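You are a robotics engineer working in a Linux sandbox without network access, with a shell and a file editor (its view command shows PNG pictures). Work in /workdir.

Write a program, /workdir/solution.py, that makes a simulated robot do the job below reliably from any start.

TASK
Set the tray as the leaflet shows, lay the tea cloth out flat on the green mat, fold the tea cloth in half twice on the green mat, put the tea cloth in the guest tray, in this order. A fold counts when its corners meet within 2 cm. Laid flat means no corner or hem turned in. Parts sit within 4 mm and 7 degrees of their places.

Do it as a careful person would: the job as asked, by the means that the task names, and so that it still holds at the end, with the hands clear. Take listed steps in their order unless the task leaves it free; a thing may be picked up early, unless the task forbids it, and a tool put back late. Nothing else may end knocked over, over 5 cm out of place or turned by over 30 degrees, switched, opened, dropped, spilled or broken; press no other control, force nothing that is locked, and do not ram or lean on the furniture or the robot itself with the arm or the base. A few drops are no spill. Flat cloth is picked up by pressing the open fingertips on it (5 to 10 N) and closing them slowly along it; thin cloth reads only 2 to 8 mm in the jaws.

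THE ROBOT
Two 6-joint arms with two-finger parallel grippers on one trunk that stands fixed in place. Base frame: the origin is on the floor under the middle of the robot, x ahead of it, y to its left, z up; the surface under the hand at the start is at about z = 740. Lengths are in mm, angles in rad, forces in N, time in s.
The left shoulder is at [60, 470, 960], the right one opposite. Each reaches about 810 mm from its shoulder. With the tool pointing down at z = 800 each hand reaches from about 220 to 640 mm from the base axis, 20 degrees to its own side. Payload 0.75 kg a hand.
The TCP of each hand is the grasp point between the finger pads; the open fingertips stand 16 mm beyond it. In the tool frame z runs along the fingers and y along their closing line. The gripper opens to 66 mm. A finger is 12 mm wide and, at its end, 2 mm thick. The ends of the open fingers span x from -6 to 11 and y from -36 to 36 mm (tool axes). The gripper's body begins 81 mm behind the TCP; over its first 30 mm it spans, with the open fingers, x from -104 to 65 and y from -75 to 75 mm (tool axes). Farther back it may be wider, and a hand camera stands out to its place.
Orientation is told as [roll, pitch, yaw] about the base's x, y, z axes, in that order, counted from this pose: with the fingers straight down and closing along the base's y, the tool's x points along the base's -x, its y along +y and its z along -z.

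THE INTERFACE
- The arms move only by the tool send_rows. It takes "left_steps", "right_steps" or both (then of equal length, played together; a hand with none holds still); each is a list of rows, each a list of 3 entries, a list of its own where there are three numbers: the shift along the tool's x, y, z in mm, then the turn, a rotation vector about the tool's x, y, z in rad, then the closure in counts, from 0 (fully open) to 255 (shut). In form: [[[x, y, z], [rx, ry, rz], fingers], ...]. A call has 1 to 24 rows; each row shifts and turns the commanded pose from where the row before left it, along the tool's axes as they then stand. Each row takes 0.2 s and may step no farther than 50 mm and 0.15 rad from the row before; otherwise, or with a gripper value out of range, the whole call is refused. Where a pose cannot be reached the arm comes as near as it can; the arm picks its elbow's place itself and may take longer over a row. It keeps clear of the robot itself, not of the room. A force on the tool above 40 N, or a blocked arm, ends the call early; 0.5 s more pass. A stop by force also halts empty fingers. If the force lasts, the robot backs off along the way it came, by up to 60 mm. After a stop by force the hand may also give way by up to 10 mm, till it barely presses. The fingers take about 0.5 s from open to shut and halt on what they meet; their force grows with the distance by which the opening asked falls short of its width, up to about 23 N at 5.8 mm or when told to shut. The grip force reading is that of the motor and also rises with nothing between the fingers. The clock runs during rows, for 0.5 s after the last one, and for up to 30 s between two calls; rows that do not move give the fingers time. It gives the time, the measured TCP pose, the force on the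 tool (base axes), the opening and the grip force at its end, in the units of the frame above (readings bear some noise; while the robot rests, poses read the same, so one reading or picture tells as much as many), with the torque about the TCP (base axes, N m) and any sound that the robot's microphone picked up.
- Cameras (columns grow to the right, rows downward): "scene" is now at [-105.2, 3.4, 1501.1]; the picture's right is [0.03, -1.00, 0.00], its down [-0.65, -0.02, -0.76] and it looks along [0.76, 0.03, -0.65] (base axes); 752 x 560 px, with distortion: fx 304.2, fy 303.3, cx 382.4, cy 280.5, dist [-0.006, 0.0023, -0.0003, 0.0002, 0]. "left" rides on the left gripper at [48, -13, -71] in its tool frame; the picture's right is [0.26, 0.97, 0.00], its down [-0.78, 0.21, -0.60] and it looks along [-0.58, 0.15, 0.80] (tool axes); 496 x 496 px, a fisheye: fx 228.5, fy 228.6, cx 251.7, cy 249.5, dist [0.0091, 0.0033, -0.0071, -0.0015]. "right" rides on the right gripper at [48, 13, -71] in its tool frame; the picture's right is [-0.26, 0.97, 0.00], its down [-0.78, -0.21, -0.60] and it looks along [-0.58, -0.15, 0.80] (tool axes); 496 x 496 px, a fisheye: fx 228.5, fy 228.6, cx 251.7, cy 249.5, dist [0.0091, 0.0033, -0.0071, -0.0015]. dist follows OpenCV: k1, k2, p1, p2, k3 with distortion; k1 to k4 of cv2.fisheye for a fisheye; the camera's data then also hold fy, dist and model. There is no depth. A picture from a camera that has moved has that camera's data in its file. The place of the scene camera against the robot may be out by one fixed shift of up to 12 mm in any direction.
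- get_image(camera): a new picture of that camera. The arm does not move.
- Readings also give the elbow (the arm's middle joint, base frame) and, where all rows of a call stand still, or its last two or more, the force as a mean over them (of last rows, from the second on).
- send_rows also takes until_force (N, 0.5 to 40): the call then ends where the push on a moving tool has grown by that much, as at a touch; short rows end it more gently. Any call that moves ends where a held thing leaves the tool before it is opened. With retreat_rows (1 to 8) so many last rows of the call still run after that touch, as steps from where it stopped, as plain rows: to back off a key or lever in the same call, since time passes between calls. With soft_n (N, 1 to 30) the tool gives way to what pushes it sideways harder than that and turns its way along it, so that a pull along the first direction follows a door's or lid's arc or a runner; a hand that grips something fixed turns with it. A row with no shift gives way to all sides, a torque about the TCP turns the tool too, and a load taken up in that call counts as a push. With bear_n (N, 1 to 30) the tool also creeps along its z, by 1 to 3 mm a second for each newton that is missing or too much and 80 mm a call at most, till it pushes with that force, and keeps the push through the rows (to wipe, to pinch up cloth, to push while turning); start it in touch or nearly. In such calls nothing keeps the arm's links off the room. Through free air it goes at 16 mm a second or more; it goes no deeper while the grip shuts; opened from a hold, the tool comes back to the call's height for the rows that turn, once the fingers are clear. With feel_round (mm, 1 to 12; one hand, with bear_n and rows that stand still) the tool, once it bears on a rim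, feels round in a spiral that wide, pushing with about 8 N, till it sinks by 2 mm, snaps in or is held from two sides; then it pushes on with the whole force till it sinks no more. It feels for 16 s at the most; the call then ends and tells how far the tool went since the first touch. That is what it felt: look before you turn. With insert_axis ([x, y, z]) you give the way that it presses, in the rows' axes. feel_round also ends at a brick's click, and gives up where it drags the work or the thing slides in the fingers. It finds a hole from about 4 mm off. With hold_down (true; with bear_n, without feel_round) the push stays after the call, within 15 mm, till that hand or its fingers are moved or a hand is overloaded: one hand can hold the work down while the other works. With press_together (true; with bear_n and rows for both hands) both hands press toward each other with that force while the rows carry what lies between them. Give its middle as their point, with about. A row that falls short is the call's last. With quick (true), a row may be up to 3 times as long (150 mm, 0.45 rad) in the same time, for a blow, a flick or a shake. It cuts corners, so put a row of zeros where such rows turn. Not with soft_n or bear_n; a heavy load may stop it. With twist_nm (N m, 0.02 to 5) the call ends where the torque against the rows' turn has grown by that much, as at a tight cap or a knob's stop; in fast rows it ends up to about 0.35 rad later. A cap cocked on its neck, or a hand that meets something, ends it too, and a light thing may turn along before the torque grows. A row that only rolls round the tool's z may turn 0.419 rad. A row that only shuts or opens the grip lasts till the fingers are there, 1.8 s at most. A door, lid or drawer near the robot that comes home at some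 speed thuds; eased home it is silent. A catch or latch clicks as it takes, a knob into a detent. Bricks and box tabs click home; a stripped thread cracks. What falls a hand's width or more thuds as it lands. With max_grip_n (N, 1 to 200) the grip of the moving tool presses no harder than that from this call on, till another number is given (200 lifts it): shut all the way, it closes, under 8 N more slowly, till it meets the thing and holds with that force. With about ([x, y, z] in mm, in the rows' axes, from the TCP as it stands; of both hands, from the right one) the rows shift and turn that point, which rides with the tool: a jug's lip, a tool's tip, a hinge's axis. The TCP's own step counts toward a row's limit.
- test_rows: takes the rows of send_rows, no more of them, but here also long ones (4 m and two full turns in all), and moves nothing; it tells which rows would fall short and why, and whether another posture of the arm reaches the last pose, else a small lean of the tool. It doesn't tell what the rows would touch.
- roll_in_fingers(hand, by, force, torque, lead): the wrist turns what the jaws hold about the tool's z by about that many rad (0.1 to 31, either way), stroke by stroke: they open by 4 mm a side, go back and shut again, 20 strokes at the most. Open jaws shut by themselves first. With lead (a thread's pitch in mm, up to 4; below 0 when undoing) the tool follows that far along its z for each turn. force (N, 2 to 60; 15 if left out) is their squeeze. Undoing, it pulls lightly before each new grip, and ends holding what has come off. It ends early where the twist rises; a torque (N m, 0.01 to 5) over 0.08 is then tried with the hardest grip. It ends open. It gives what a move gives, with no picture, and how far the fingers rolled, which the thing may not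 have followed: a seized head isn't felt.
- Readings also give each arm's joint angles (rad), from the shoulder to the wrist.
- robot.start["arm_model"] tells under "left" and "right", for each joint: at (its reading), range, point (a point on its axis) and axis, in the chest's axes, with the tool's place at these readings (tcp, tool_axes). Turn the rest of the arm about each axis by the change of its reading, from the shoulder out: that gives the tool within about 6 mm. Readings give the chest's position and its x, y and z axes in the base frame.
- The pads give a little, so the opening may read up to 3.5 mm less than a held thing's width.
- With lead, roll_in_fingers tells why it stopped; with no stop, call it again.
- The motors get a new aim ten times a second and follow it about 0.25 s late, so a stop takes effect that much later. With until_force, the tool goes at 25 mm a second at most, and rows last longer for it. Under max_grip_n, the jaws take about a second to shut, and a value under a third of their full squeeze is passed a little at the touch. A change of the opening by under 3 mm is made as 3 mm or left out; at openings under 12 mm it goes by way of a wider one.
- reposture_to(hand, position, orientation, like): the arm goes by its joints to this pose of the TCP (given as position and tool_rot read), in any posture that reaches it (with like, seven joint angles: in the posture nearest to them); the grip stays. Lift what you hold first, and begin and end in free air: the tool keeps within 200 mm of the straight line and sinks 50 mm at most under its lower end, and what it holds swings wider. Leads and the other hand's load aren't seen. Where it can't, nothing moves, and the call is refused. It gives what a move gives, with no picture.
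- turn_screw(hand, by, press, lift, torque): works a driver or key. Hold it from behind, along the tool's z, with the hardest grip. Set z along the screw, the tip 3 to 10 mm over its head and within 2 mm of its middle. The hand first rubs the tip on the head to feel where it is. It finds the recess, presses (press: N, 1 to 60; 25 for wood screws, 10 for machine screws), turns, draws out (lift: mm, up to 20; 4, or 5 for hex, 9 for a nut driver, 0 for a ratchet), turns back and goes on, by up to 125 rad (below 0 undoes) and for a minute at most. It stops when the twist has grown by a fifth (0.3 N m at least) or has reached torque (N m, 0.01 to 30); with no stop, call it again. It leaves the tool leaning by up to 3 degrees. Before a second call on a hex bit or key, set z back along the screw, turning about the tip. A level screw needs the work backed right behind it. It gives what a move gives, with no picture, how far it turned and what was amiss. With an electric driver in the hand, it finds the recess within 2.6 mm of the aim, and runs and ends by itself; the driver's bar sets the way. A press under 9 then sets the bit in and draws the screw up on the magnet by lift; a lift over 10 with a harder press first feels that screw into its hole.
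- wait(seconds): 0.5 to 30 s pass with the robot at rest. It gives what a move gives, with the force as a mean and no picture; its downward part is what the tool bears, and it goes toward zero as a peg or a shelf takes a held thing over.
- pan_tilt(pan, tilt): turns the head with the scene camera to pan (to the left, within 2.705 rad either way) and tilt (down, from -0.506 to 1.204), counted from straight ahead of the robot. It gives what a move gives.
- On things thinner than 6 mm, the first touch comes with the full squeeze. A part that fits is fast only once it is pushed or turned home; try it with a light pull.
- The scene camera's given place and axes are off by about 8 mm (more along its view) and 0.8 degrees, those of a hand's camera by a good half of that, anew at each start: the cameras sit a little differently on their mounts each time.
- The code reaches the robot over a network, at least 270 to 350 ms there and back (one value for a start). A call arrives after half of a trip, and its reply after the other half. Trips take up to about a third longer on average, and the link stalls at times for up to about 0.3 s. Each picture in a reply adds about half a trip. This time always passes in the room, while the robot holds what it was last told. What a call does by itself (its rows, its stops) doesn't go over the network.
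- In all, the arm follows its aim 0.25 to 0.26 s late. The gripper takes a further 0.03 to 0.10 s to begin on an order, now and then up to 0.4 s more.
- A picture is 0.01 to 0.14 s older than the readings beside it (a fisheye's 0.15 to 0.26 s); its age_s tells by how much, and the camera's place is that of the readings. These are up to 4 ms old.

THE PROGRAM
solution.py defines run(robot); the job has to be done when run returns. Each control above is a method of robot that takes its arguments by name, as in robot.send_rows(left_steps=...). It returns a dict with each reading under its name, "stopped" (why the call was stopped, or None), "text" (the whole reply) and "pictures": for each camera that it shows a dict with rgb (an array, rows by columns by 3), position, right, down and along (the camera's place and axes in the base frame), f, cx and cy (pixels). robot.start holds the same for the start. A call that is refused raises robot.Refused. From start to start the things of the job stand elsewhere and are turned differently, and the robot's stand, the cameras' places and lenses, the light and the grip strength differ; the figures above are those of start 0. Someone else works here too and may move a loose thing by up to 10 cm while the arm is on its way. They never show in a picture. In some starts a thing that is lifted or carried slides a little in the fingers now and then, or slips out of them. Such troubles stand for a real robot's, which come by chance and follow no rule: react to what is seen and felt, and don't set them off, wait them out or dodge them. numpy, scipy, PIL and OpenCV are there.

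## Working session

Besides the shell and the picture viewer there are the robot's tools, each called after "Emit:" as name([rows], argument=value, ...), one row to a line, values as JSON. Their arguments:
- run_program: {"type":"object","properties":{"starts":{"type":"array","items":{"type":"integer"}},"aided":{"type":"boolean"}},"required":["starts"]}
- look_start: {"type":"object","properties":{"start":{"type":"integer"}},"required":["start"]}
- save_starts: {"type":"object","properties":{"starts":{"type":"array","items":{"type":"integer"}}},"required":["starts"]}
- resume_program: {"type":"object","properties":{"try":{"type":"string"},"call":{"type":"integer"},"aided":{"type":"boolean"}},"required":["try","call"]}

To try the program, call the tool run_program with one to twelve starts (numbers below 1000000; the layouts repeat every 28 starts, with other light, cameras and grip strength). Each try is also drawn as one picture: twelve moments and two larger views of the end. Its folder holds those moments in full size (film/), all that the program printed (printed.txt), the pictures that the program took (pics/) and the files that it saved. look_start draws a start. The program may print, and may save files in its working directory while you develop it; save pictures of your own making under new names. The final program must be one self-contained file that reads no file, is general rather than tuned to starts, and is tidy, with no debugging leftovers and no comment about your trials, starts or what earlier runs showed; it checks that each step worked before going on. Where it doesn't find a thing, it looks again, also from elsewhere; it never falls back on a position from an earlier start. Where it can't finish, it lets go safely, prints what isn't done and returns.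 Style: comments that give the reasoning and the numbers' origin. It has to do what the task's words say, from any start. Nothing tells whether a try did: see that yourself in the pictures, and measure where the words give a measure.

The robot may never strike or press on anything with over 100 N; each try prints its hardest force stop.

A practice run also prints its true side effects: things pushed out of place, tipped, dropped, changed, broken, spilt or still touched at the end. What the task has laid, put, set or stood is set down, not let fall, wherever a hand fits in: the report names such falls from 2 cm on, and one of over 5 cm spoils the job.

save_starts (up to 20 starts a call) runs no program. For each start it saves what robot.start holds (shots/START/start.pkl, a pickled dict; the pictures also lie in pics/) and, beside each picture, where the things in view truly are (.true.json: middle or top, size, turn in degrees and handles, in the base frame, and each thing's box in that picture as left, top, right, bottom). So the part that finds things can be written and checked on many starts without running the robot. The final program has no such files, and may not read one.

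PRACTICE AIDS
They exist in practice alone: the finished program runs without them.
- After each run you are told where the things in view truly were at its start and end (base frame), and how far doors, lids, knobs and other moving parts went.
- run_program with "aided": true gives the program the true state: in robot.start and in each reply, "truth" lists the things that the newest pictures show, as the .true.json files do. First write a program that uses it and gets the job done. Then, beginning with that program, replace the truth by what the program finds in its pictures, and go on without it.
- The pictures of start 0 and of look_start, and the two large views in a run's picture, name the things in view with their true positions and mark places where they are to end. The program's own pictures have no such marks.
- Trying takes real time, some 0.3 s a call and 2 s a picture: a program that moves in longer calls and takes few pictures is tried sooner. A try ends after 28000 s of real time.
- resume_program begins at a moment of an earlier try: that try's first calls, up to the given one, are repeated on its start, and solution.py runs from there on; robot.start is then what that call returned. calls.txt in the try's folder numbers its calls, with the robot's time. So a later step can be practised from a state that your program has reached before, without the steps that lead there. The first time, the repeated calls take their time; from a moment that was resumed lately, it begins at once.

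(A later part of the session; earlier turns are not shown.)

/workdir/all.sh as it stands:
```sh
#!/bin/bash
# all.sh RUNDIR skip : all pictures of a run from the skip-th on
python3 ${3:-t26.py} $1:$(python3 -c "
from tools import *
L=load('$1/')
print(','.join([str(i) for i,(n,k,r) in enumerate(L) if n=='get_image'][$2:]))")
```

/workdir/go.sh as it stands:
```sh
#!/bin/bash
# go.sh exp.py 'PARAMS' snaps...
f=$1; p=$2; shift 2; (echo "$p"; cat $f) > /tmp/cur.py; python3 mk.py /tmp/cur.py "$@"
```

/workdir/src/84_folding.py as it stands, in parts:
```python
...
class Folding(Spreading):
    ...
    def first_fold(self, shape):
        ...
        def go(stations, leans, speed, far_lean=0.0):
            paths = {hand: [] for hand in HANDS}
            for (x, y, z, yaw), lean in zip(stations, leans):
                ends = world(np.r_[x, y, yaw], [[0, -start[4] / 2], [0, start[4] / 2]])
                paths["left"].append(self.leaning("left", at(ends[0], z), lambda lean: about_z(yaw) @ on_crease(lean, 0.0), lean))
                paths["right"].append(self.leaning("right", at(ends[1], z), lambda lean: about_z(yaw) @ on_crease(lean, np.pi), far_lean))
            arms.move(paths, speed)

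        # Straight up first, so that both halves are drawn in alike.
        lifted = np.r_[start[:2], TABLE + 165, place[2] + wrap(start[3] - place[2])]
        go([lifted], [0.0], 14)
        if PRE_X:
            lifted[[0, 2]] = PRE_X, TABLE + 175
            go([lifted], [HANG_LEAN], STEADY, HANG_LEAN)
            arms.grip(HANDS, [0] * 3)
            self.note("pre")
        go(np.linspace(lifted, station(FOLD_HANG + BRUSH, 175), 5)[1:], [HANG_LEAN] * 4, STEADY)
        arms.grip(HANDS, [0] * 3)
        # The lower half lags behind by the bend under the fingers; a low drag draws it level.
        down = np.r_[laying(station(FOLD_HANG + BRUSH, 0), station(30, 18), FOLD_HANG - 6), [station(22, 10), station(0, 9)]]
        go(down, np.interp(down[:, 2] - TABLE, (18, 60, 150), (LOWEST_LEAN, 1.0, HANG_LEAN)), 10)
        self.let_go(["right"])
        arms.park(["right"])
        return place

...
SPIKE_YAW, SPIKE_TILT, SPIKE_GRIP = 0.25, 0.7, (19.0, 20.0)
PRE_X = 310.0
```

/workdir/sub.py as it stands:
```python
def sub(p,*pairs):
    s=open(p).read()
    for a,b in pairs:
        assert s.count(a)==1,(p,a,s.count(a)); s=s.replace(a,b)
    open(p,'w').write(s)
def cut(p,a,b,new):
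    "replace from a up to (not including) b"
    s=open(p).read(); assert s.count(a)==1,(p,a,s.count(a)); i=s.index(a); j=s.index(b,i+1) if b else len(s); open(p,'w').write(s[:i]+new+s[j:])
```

```bash
cd /workdir && cat src/86_cloth.py && cat src/80_cloth.py && cat exp/e69.py && cat b.sh
```

```text
# ------------------------------------------------- the cloth from start to end

class Cloth(Folding):

    def packet(self, shape):
        """The place of a cloth that lies neatly folded twice; else None."""
        self.measured = shape.size, shape.area / HALF ** 2
        return shape.place if (abs(shape.size - 157) < 22).all() and shape.area > 0.85 * HALF ** 2 else None

    def in_tray(self, shape):
        return (abs(local(self.tray, shape.outline) - COMPARTMENT) < COMPARTMENT_SIZE / 2 + 4).all()

    def into_tray(self, place, width):
        """Pinch the middle of the side toward the tray, where all four layers have their hems,
        and draw the packet into the tray with that side ahead. Lifted clear, it would fall open."""
        arms, inward = self.arms, left_of(heading(place[2]))

        def astride(edge):
            pose = self.touching("right", edge + (EDGE_DEPTH - EDGE_GRIP / 2) * inward, place[2], EDGE_GRIP)
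            if pose is None:
                raise Trouble("there is no room to pinch the folded cloth")
            return {"right": pose}

        edge = world(place, [0, -width / 2])
        near = self.close_up(astride(edge), 70.0, 240.0)["right"]
        if near is None:
            raise Trouble("the folded cloth is not where it was")
        start, axes = self.pinch_edges(astride(near.inside(edge, inward, 0.0)), inward, 4.4)["right"]
        if arms.opening["right"] < 2.8:
            raise Trouble("the folded cloth could not be pinched")
        box = np.r_[world(self.tray, COMPARTMENT), self.tray[2]]

        def station(xy, height, share, lean):
            swing = turn(at(lean * heading(box[2]), 0.0)) @ about_z(share * wrap(box[2] - place[2]))
            pose = arms.swung("right", at(xy, TABLE + height), swing @ axes)
            if not self.fits("right", pose, 14.0):
                raise Trouble("the way into the tray is not free")
            return pose

        # In line with the tray first, so that the packet trails straight over its rim.
        before = world(box, [0, min(150.0, local(box, start)[1] - 20)])
        arms.move({"right": [station(start[:2] + share * (before - start[:2]), height, share, lean) for share, height, lean in CARRY]
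                   + [station(world(box, [0, y]), height, 1, lean) for y, height, lean in STOW]}, 10)
        self.slip_off(["right"])

    def fold_and_stow(self):
        """Each round looks at the cloth and takes the next step. A fold that has gone awry is
        opened again by laying the cloth out anew."""
        folds = 0
        for _ in range(ROUNDS):
            try:
                shape = self.survey()
                packet = self.packet(shape) if folds == 2 else None
                strip = self.strip(shape) if folds else None
                if packet is not None and self.in_tray(shape):
                    return
                if packet is not None:
                    self.into_tray(packet, shape.size[1])
                elif strip is None:
                    folds = 0
                    shape = self.spread()
                    folds = 1
                    self.first_fold(shape)
                elif norm(rectangle(strip, STRIP) - rectangle(self.turned_place(), STRIP)).max() > 30:
                    self.turn_strip(strip, self.turned_place())
                else:
                    folds = 2
                    self.second_fold(strip)
            except Trouble as trouble:
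                self.recover(trouble)
        raise Trouble("the tea cloth is not folded and in the tray")


ROUNDS = 20
CARRY = ((0.3, 30, 0.2), (0.65, 40, 0.4), (1.0, 50, 0.55))
STOW = ((60, 55, 0.65), (-10, 42, 0.72), (-47, 24, 0.72))


# ------------------------------------------------------ handling the cloth

PINCH_FORCE = 7.0       # N on the open fingertips; the task says 5 to 10
CORNER_GRIP = 42.0      # openings to pinch from: narrow at a corner, to gather little,
WIDE_GRIP = 58.0        # and wide where it is crumpled, so that all layers buckle
CORNER_TILT = 0.3       # keeps the grippers' bodies apart at the two ends of a hem
# How a hanging strip comes down taut while its foot stays put, from a catenary that
# friction just holds: the hand's way ahead and its height, as shares of the length.
LAYING = np.array([[0, 1.05], [0.17, 0.93], [0.35, 0.82], [0.52, 0.69], [0.68, 0.54], [0.8, 0.41],
                   [0.88, 0.29], [0.94, 0.18], [0.98, 0.08], [1, 0]])


def rising(start, end):
    """Stations from one to another, up first and across later."""
    shares = np.arange(1, 7)[:, None] / 6
    return start + shares ** np.array([1.5, 1.5, 0.8, 1.5, 1.5])[:len(start)] * (end - start)


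def laying(start, end, length):
    """Stations that lay down what hangs by that length. What the way has beyond the length
    is used up early: brushing over the mat turns the hem backward, so that it can't tuck in."""
    way = norm((end - start)[:2])
    brushed = np.minimum(np.linspace(0, 2.2, len(LAYING)), 1) * max(way - length, 0)
    ahead = LAYING[:, 0] * length + brushed
    stations = start + (ahead / ahead[-1])[:, None] * (end - start)
    stations[:, 2] = end[2] + LAYING[:, 1] * length
    return stations


def upper(axes):
    """The way from a leaning hand's middle to its upper finger; nil if both are level."""
    return axes[:, 1] * np.clip(axes[2, 1] / 0.4, -1, 1)


class Pair:
    """Both hands as they hold one line of the cloth. A station is that line's middle (x, y, z),
    its bearing from the right hand to the left, and its length."""

    def __init__(self, arms, room, poses, upright=False):
        self.arms, self.room = arms, room
        left, right = (poses[hand][0] for hand in HANDS)
        self.start = np.r_[(left + right) / 2, bearing(left - right), norm((left - right)[:2])]
        self.axes = {hand: tool_axes(yaw_of(axes), CORNER_TILT) if upright else axes
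                     for hand, (_, axes) in poses.items()}

    def station(self, xy, z, turned=0.0):
        return np.r_[xy, z, self.start[3] + turned, self.start[4]]

    def paths(self, stations, leans=0.0):
        """The hands' poses at the stations, leaning back by so much; None if they can't reach or would meet."""
        paths = {hand: [] for hand in HANDS}
        for (x, y, z, angle, span), lean in zip(stations, np.broadcast_to(leans, len(stations))):
            swing = turn(-lean * at(heading(angle), 0.0)) @ about_z(angle - self.start[3])
            poses = [self.arms.swung(hand, at([x, y] + SIDE[hand] * span / 2 * heading(angle), z),
                                     swing @ self.axes[hand]) for hand in HANDS]
            if not all(poses) or hands_apart(poses) < 0 or min(self.room.clearance(pose, 0.0) for pose in poses) < 3:
                return None
            for hand, pose in zip(HANDS, poses):
                paths[hand].append(pose)
        return paths

    def go(self, stations, speed, leans=0.0, **options):
        paths = self.paths(stations, leans)
        if paths is None:
            raise Trouble("the hands can't reach where the cloth has to go")
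        self.arms.move(paths, speed, **options)


class ClothHands:
    """Looking at the cloth, pinching it, stroking it and letting it go."""

    def __init__(self, arms, room):
        self.arms, self.room = arms, room
        self.mat, self.tray = arms.calibration.value["mat"], arms.calibration.value["tray"]

    def survey(self):
        """The cloth's outline from the scene camera, with the hands out of the way."""
        self.arms.park()
        scene = self.arms.look("scene")
        self.room.find_leaflet(scene, self.mat)
        self.room.find_basket(scene, self.tray)
        shape = Shape.seen(scene, self.mat[:2], (560, 1300))
        if shape is None:
            raise Trouble("the tea cloth is not to be seen")
        return shape

    def free_width(self):
        """The stretch of y over which the mat is free of the basket."""
        ys = self.mat[1] + np.arange(-200.0, 201.0, 2.0)
        xs = self.mat[0] + np.arange(-170.0, 171.0, 20.0)
        free = self.room.beside("basket", np.stack(np.meshgrid(xs, ys), -1)).min(1) > 0
        return ys[0], ys[np.argmin(np.r_[free, False]) - 1]

    def margin(self, points):
        """How far points lie inside the mat and off the basket."""
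        return min((MAT_SIZE / 2 - abs(local(self.mat, points))).min(), self.room.beside("basket", points).min())

    def fits(self, hand, pose, opening):
        return pose is not None and self.arms.reaches(hand, pose) and self.room.clearance(pose, opening) > 2

    def come_over(self, poses, opening):
        """To low poses; from afar by way of a height that clears all on the table."""
        paths = {}
        for hand, (point, axes) in poses.items():
            above = None
            if norm((self.arms.pose(hand)[0] - point)[:2]) > 100:
                above = self.arms.swung(hand, at(point + [0, 50 * SIDE[hand], 0], max(point[2], 880.0)), axes)
            paths[hand] = [above or (point, axes), (point, axes)]
        self.arms.move(paths, opening=opening)

    def close_up(self, poses, height, size):
        """Hover over the poses and outline the cloth there with each hand's own camera."""
        self.come_over({hand: self.arms.swung(hand, point + height * UP, axes) or (point + 45 * UP, axes)
                        for hand, (point, axes) in poses.items()}, FULL_OPEN)
        self.arms.grip(poses, [FULL_OPEN])
        return {hand: Shape.seen(self.arms.look(hand), point, size, point[2], size / 400, 1000)
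                for hand, (point, _) in poses.items()}

    def touching(self, hand, xy, yaw, opening, liked=0.0):
        """Both fingertips on the cloth round xy, closing across yaw, and tilted as near to `liked` as
        reach and room allow. The tilt is about the closing line, so that both fingers press alike."""
        floor = TRAY_FLOOR if self.room.beside("tray", xy) < 0 else TABLE
        for tilt in sorted(np.arange(-0.32, 0.86, 0.04), key=lambda tilt: abs(tilt - liked)):
            axes = tool_axes(yaw, tilt)
            # Tilted, a fingertip stands on its corner, 5 mm from its middle.
            point = at(xy, floor) - axes @ np.array([5.0, 0, 0.9]) * np.clip(tilt / 0.15, -1, 1)
            if self.arms.reaches(hand, (point, axes)) and self.arms.joints(hand, (point + 45 * UP, axes)) is not None \
                    and self.room.clearance((point, axes), opening, ["tray"] * (floor > TABLE)) > 4:
                return point, axes
        return None

    def corner_pose(self, hand, shape, corner, yaw, opening=CORNER_GRIP):
        """The pinch nearest to a corner that has both fingertips well on the cloth, or None.
        A pinch far from the tip would crumple it, so a narrow corner is first tried astride."""
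        across = left_of(heading(yaw)) * (opening / 2 + 1)
        line = corner.tip + np.arange(-10, 11, 2)[:, None] * left_of(corner.inward)
        for inset in np.arange(22.0, 37.0 if opening == CORNER_GRIP else 80.0, 2.0):
            spots = line + inset * corner.inward
            margins = np.minimum(shape.depth(spots + across), shape.depth(spots - across))
            if margins.max() > 5.5:
                return self.touching(hand, spots[margins.argmax()], yaw, opening, CORNER_TILT)
        spots = line + 24 * corner.inward
        if opening == CORNER_GRIP and abs(heading(yaw) @ corner.inward) > 0.65:
            return self.touching(hand, spots[shape.depth(spots).argmax()], yaw, opening, CORNER_TILT)
        return None

    def corner_poses(self, hand, shape, corner):
        """The best few pinches. Closing across the corner leaves the least crease; other ways
        serve where reach or room forbid that."""
        poses = []
        for twist in (0.0, 0.4, -0.4, 0.8, -0.8, np.pi / 2):
            for flip in (0.0, np.pi):
                pose = len(poses) < 5 and self.corner_pose(hand, shape, corner, bearing(corner.inward) + twist + flip)
                poses += [pose] if pose else []
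        return poses

    def bear_down(self, poses, force):
        """From just above, press the fingertips on the cloth. Returns each aim's height over its pose."""
        self.arms.move({hand: (point - 2 * UP, axes) for hand, (point, axes) in poses.items()}, SLOW, free=False)
        return {hand: raised - 2 for hand, raised in self.arms.press(poses, force).items()}

    def pinch(self, poses, opening, lift=20.0, within=np.inf):
        """Press the open fingertips on the cloth, close slowly and lift a little. Returns the hands
        that got nothing. within is how far off the hands may come down along their closing lines."""
        arms, aimed = self.arms, poses
        self.come_over({hand: (point + 30 * UP, axes) for hand, (point, axes) in poses.items()}, opening)
        for last in (False, False, True):
            self.bear_down(aimed, PINCH_FORCE)
            off = {hand: (arms.pose(hand)[0] - point) @ axes[:, 1] for hand, (point, axes) in poses.items()}
            aimed = {hand: (point - off[hand] * axes[:, 1], axes) for hand, (point, axes) in aimed.items() if abs(off[hand]) > within}
            if last or not aimed:
                break
            arms.move({hand: (arms.pose(hand)[0] + 4 * UP, axes) for hand, (_, axes) in aimed.items()}, SLOW)
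            arms.move({hand: (point + 30 * UP, axes) for hand, (point, axes) in aimed.items()}, 14)
        # Under 12 mm the jaws go by way of a wider opening, so the last step is one jump.
        arms.glide(poses, np.linspace(opening, 14, 9)[1:])
        arms.grip(poses, [0, 0])
        arms.move({hand: (point + lift * UP, axes) for hand, (point, axes) in poses.items()}, SLOW)
        return [hand for hand in poses if not arms.holds(hand)]

    def pinch_corners(self, corners, poses):
        """Pinch {hand: corner} at about these poses, each placed anew by a close look.
        Returns how far from the tips the hands hold."""
        insets = {}
        for opening in (CORNER_GRIP, WIDE_GRIP):
            for hand, near in self.close_up(poses, 70.0, 180.0).items():
                # A corner that stands up shows elsewhere from here than from the scene camera.
                on_cloth = near is not None and near.depth(poses[hand][0][:2]) > 0
                found = near and (near.nearest(corners[hand].tip, 25 if on_cloth else 45) or corners[hand])
                pose = found and self.corner_pose(hand, near, found, yaw_of(poses[hand][1]), opening)
                if not pose and not on_cloth:
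                    raise Trouble("a corner of the tea cloth is not where it was")
                pose = pose or poses[hand]
                poses, insets[hand] = {**poses, hand: pose}, norm(pose[0][:2] - found.tip)
            poses = {hand: poses[hand] for hand in self.pinch(poses, opening)}
            if not poses:
                return insets
        raise Trouble("a corner of the tea cloth could not be pinched")

    def unpinch(self, hands, opening):
        """The pinch backwards: pressing while the fingers open irons its crease out."""
        poses = {}
        for hand in hands:
            point, axes = self.arms.pose(hand)
            poses[hand] = self.touching(hand, point[:2], yaw_of(axes), opening, CORNER_TILT)
        pressing = {hand: pose for hand, pose in poses.items() if pose}
        if pressing and hands_apart([pressing.get(hand) or self.arms.pose(hand) for hand in HANDS]) > 2:
            self.bear_down(pressing, PINCH_FORCE - 1)
        self.arms.glide(hands, np.r_[np.linspace(14, opening, 6), opening, opening])
        self.back_off(hands)

    def let_go(self, hands):
        self.arms.grip(hands, [32.0])
        self.back_off(hands)

    def slip_off(self, hands):
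        """Leaning hands let go: the lower finger stays while the jaws open, then slides out from under."""
        poses = {hand: self.arms.pose(hand) for hand in hands}
        poses = {hand: (point + 7 * upper(axes), axes) for hand, (point, axes) in poses.items()}
        self.arms.move(poses, 4, opening=14.0)
        self.arms.grip(hands, [14.0])
        # They right themselves as they back away, or the wrists would meet the trunk.
        paths = {hand: [self.arms.swung(hand, point + rise * UP - back * unit(at(axes[:, 2], 0.0)),
                                        turn(righted * unit(np.cross(UP, axes[:, 2]))) @ axes)
                        for back, rise, righted in ((20, 16, 0.12), (33, 48, 0.25), (36, 95, 0.3))]
                 for hand, (point, axes) in poses.items()}
        for legs, opening in ((slice(0, 1), 14.0), (slice(1, 3), (14.0, 60.0))):
            self.arms.move({hand: [pose for pose in path[legs] if pose] for hand, path in paths.items() if any(path[legs])},
                           SLOW, opening)

    def back_off(self, hands):
        try:
            self.arms.shift(hands, lambda axes: (12 * UP, 20 * UP - 50 * axes[:, 2]), 14)
        except Crowded:
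            self.arms.shift(hands, lambda axes: (25 * UP,), 14)

    def stroking(self, hand, points):
        """The ways to hold a hand with shut fingers on its way through these points, the plainest first."""
        outward = bearing(np.mean(points, 0) - SHOULDER[hand][:2])
        farthest = max(points, key=lambda xy: norm(xy - SHOULDER[hand][:2]))
        for twist, tilt in ((0.0, 0.0), (0.0, 0.5), (0.6, 0.3), (-0.6, 0.3), (1.2, 0.2), (-1.2, 0.2)):
            pose = self.touching(hand, farthest, outward + twist, 0.0, tilt)
            tilt = pose and np.arcsin(pose[1][:2, 2] @ heading(outward + twist))
            path = pose and [self.touching(hand, xy, outward + twist, 0.0, tilt) for xy in points]
            if path and all(path):
                yield path

    def stroke(self, lines):
        """Press shut fingertips on the cloth and slide them through lines[hand]: the cloth clings
        to them more than to the mat. Returns whether there was room for that."""
        choices = product(*(self.stroking(hand, points) for hand, points in lines.items()))
        paths = next((dict(zip(lines, paths)) for paths in choices
                      if len(paths) == 1 or min(map(hands_apart, zip(*paths))) > 8), None)
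        if paths is None:
            return False
        starts = {hand: path[0] for hand, path in paths.items()}
        self.come_over({hand: (point + 35 * UP, axes) for hand, (point, axes) in starts.items()}, 0.0)
        heights = self.bear_down(starts, PINCH_FORCE)
        self.arms.move({hand: [(point + (heights[hand] - 1) * UP, axes) for point, axes in path]
                        for hand, path in paths.items()}, SLOW, free=False)
        self.back_off(paths)
        return True

@harness
def run(robot):
    A,extra=resume(robot); J=job(A,extra); s=J.survey(); place=J.first_fold(s); snap(A,things=J.room.things); st(A,'strip'); P(place)
    J.second_fold(place); s=J.survey(); P(J.tip,Cloth.packet(J,s),J.measured)
#!/bin/bash
# b.sh eNN 'PARAMS' snaps...
e=$1; p=$2; shift 2; cat exp/common2.py exp/$e.py > /tmp/e.py; ./go.sh /tmp/e.py "$p" "$@" 2>&1 | tail -3; python3 -m pyflakes solution.py 2>/dev/null | grep -i undefined
```

```bash
cd /workdir && ./b.sh e69 'OLD=True' 085_start14:87
```

```text
(no output)
```

Emit:
resume_program(try="085_start14", call=87, aided=true)

```text
start 14: the program ran to its end; ended at 299 s after 39 calls; force stops 0; side effects: gt cloth is still touched; picture: runs/098_start14/film.png
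truly, at the start (base frame, mm): drip bowl middle [545.0, 394.0, 755.0], turned 175.0 degrees; tea mug middle [604.0, 204.0, 777.0], turned -75.0 degrees; tea infuser middle [726.0, 281.0, 764.0], turned 142.0 degrees; mug lid middle [609.0, 306.0, 754.0], turned -152.0 degrees; tea cloth middle [392.0, 307.0, 760.0], its own corners [[312.0, 383.0, 750.0], [327.0, 214.0, 749.0], [462.0, 222.0, 745.0], [467.0, 399.0, 745.0]], 32% lying open; green mat top [465.0, -70.0, 740.0], turned -90.0 degrees; tray top [413.0, -400.0, 746.0], turned -90.0 degrees; bamboo basket middle [394.0, 307.0, 755.0], turned -87.0 degrees
truly, at the end (base frame, mm): drip bowl middle [545.0, 394.0, 755.0], turned 175.0 degrees; tea mug middle [604.0, 204.0, 777.0], turned -75.0 degrees; tea infuser middle [726.0, 281.0, 764.0], turned 142.0 degrees; mug lid middle [609.0, 306.0, 754.0], turned -152.0 degrees; tea cloth middle [479.0, -106.0, 767.0], its own corners [[326.0, -164.0, 784.0], [606.0, -164.0, 745.0], [631.0, -159.0, 741.0], [335.0, -174.0, 743.0]], 43% lying open; tray top [413.0, -400.0, 746.0], turned -90.0 degrees; guest tray middle [460.0, -400.0, 748.0], turned 180.0 degrees; bamboo basket middle [394.0, 307.0, 755.0], turned -87.0 degrees; guest tray leaflet middle [794.0, -75.0, 873.0], turned -93.0 degrees
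```

```bash
cd /workdir; cat runs/098*/out.txt; ./all.sh 098_start14 3
```

```text
[87] RESUME 085_start14:87
[89] SURVEY in t 205 area 0.96 lack 0.8 1.00 749.00 [[301, 99, 741], [310, -199, 741], [601, -196, 744], [601, 100, 743]] [298, 296, 300, 291, 421, 417]
[89] SNAP
[89] > first_fold
[93] aim off [2.5, -2.1]
[95] press ('l', 'x -0.1 y -1.5 z 1.0 roll -0.5 tilt 0 F 5 up -2') ('r', 'x 0.7 y -1.2 z 1.5 roll 0.1 tilt 0 F 5 up -2')
[98] pinched [2.3, 2.9]
[102] pre tips [[309, 80, 917], [314, -185, 915]] w [2.3, 2.9] C [[293, 114, 810], [304, -183, 783], [309, -199, 779], [330, 88, 779]] [297, 288, 45, 17] 933.00
[111] SNAP
[112] strip tips [[344, -40, 748], [288, -639, 979]] w [2.3, 32.0] C [[318, -150, 741], [614, -166, 745], [640, -160, 741], [343, -188, 741]] [296, 298, 45, 27] 762.00
[112] [ 475.  -100.    -1.6]
[112] > second_fold
[114] raised tips [[367, -87, 850], [288, -640, 979]] w [2.3, 32.0] C [[315, -139, 763], [607, -164, 745], [633, -158, 741], [333, -176, 742]] [293, 301, 41, 27] 859.00
[119] under tips [[368, -88, 853], [354, -162, 759]] w [2.3, 66.0] C [[317, -145, 768], [607, -164, 745], [633, -158, 741], [333, -176, 743]] [291, 301, 35, 27] 861.00
[124] shut tips [[368, -89, 854], [355, -161, 759]] w [2.3, 1.9] C [[325, -164, 784], [605, -164, 745], [630, -159, 741], [334, -174, 743]] [280, 296, 13, 25] 862.00
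[126] Traceback (most recent call last):
  File "solution.py", line 2412, in go
    try: f(Rec(robot))
         ~^^^^^^^^^^^^
  File "solution.py", line 2537, in run
    J.second_fold(place); s=J.survey(); P(J.tip,Cloth.packet(J,s),J.measured)
    ~~~~~~~~~~~~~^^^^^^^
  File "solution.py", line 2435, in f
    self.last=name; return getattr(Cloth,name)(self,*a,**k)
                           ~~~~~~~~~~~~~~~~~~~^^^^^^^^^^^^^
  File "solution.py", line 2260, in second_fold
    raise Trouble("the hems' corners could not be gripped together")
<run_path>.Trouble: the hems' corners could not be gripped together

[126] real 211.86
```

View /workdir/v/a.png

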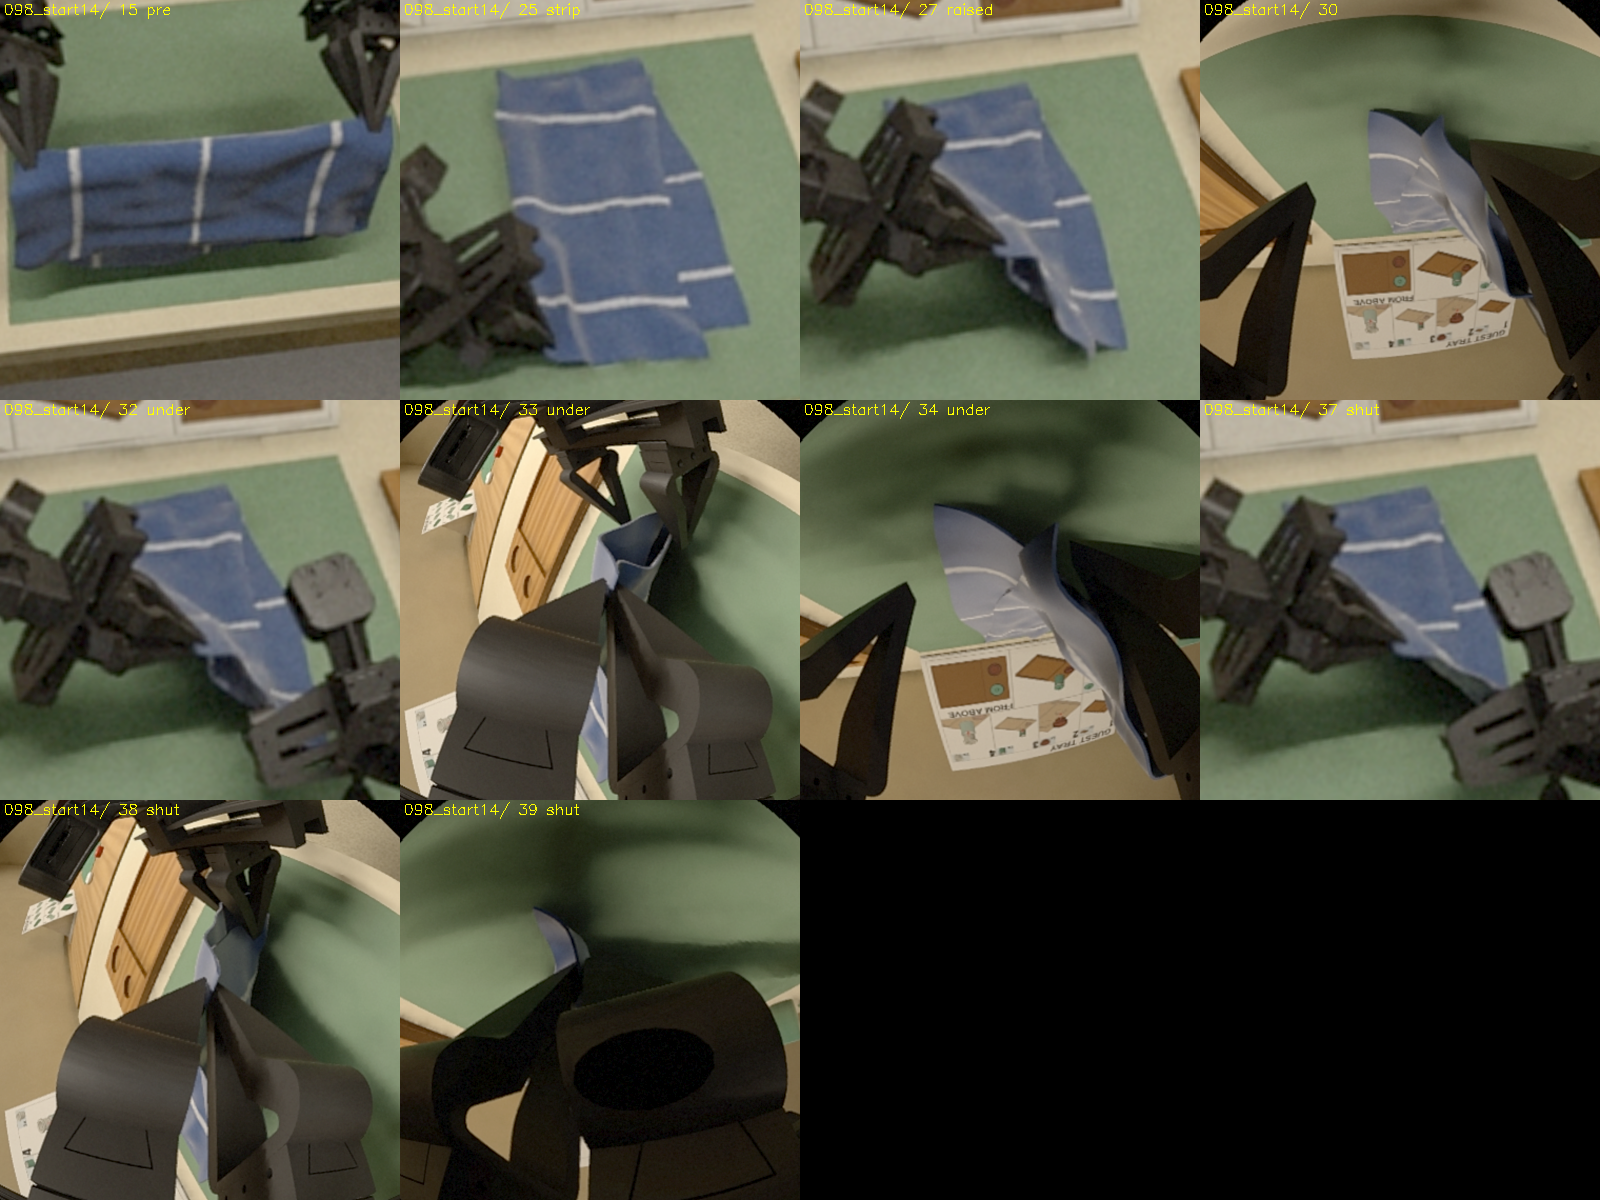

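```bash
cd /workdir
python3 - <<'E'
from sub import *
cut('src/84_folding.py','        if PRE_X:','        go(np.linspace(lifted','')
sub('src/84_folding.py',('PRE_X = 310.0\n',''))
E
./b.sh e69 'OLD=True' 085_start14:87
```

```text
(no output)
```

Emit:
resume_program(try="085_start14", call=87, aided=true)

```text
start 14: the program ran to its end; ended at 312 s after 44 calls; force stops 0; side effects: gt cloth is still touched; picture: runs/099_start14/film.png
truly, at the start (base frame, mm): drip bowl middle [545.0, 394.0, 755.0], turned 175.0 degrees; tea mug middle [604.0, 204.0, 777.0], turned -75.0 degrees; tea infuser middle [726.0, 281.0, 764.0], turned 142.0 degrees; mug lid middle [609.0, 306.0, 754.0], turned -152.0 degrees; tea cloth middle [392.0, 307.0, 760.0], its own corners [[312.0, 383.0, 750.0], [327.0, 214.0, 749.0], [462.0, 222.0, 745.0], [467.0, 399.0, 745.0]], 32% lying open; green mat top [465.0, -70.0, 740.0], turned -90.0 degrees; tray top [413.0, -400.0, 746.0], turned -90.0 degrees; bamboo basket middle [394.0, 307.0, 755.0], turned -87.0 degrees
truly, at the end (base frame, mm): drip bowl middle [545.0, 394.0, 755.0], turned 175.0 degrees; tea mug middle [604.0, 204.0, 777.0], turned -75.0 degrees; tea infuser middle [726.0, 281.0, 764.0], turned 142.0 degrees; mug lid middle [609.0, 306.0, 754.0], turned -152.0 degrees; tea cloth middle [483.0, -105.0, 767.0], its own corners [[332.0, -162.0, 785.0], [611.0, -163.0, 744.0], [636.0, -156.0, 741.0], [340.0, -171.0, 745.0]], 43% lying open; tray top [413.0, -400.0, 746.0], turned -90.0 degrees; guest tray middle [460.0, -400.0, 748.0], turned 180.0 degrees; bamboo basket middle [394.0, 307.0, 755.0], turned -87.0 degrees; guest tray leaflet middle [794.0, -75.0, 873.0], turned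 -93.0 degrees
```

```bash
cd /workdir; cat runs/099*/out.txt; ./all.sh 099_start14 3
```

```text
[87] RESUME 085_start14:87
[89] SURVEY in t 205 area 0.96 lack 0.8 1.00 749.00 [[301, 99, 741], [310, -199, 741], [601, -196, 744], [601, 100, 743]] [298, 296, 300, 291, 421, 417]
[89] SNAP
[89] > first_fold
[93] aim off [3.1, -2.4]
[96] press ('l', 'x 0.3 y 2.0 z 0.8 roll 0.1 tilt 0 F 8 up -4') ('r', 'x 0.9 y -0.8 z 1.6 roll 0.1 tilt 0 F 6 up -2')
[101] press ('l', 'x -1.3 y 0.4 z 0.9 roll 0.3 tilt 0 F 7 up -6')
[104] pinched [2.3, 2.3]
[116] SNAP
[117] strip tips [[348, -38, 749], [290, -637, 985]] w [2.3, 32.3] C [[321, -149, 741], [615, -164, 743], [641, -157, 741], [345, -186, 741]] [294, 297, 44, 27] 761.00
[117] [ 475.  -100.    -1.6]
[117] > second_fold
[119] raised tips [[375, -84, 850], [289, -637, 985]] w [2.3, 32.3] C [[321, -137, 764], [612, -163, 744], [638, -155, 741], [338, -173, 743]] [292, 301, 40, 27] 859.00
[124] under tips [[376, -86, 853], [361, -160, 757]] w [2.3, 66.0] C [[322, -140, 768], [612, -163, 744], [638, -155, 741], [338, -172, 743]] [291, 300, 36, 27] 861.00
[129] shut tips [[376, -86, 853], [362, -159, 757]] w [2.3, 1.8] C [[330, -162, 786], [610, -163, 744], [635, -156, 741], [339, -171, 745]] [280, 296, 13, 26] 862.00
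[131] Traceback (most recent call last):
  File "solution.py", line 2406, in go
    try: f(Rec(robot))
         ~^^^^^^^^^^^^
  File "solution.py", line 2531, in run
    J.second_fold(place); s=J.survey(); P(J.tip,Cloth.packet(J,s),J.measured)
    ~~~~~~~~~~~~~^^^^^^^
  File "solution.py", line 2429, in f
    self.last=name; return getattr(Cloth,name)(self,*a,**k)
                           ~~~~~~~~~~~~~~~~~~~^^^^^^^^^^^^^
  File "solution.py", line 2255, in second_fold
    raise Trouble("the hems' corners could not be gripped together")
<run_path>.Trouble: the hems' corners could not be gripped together

[131] real 199.61
```

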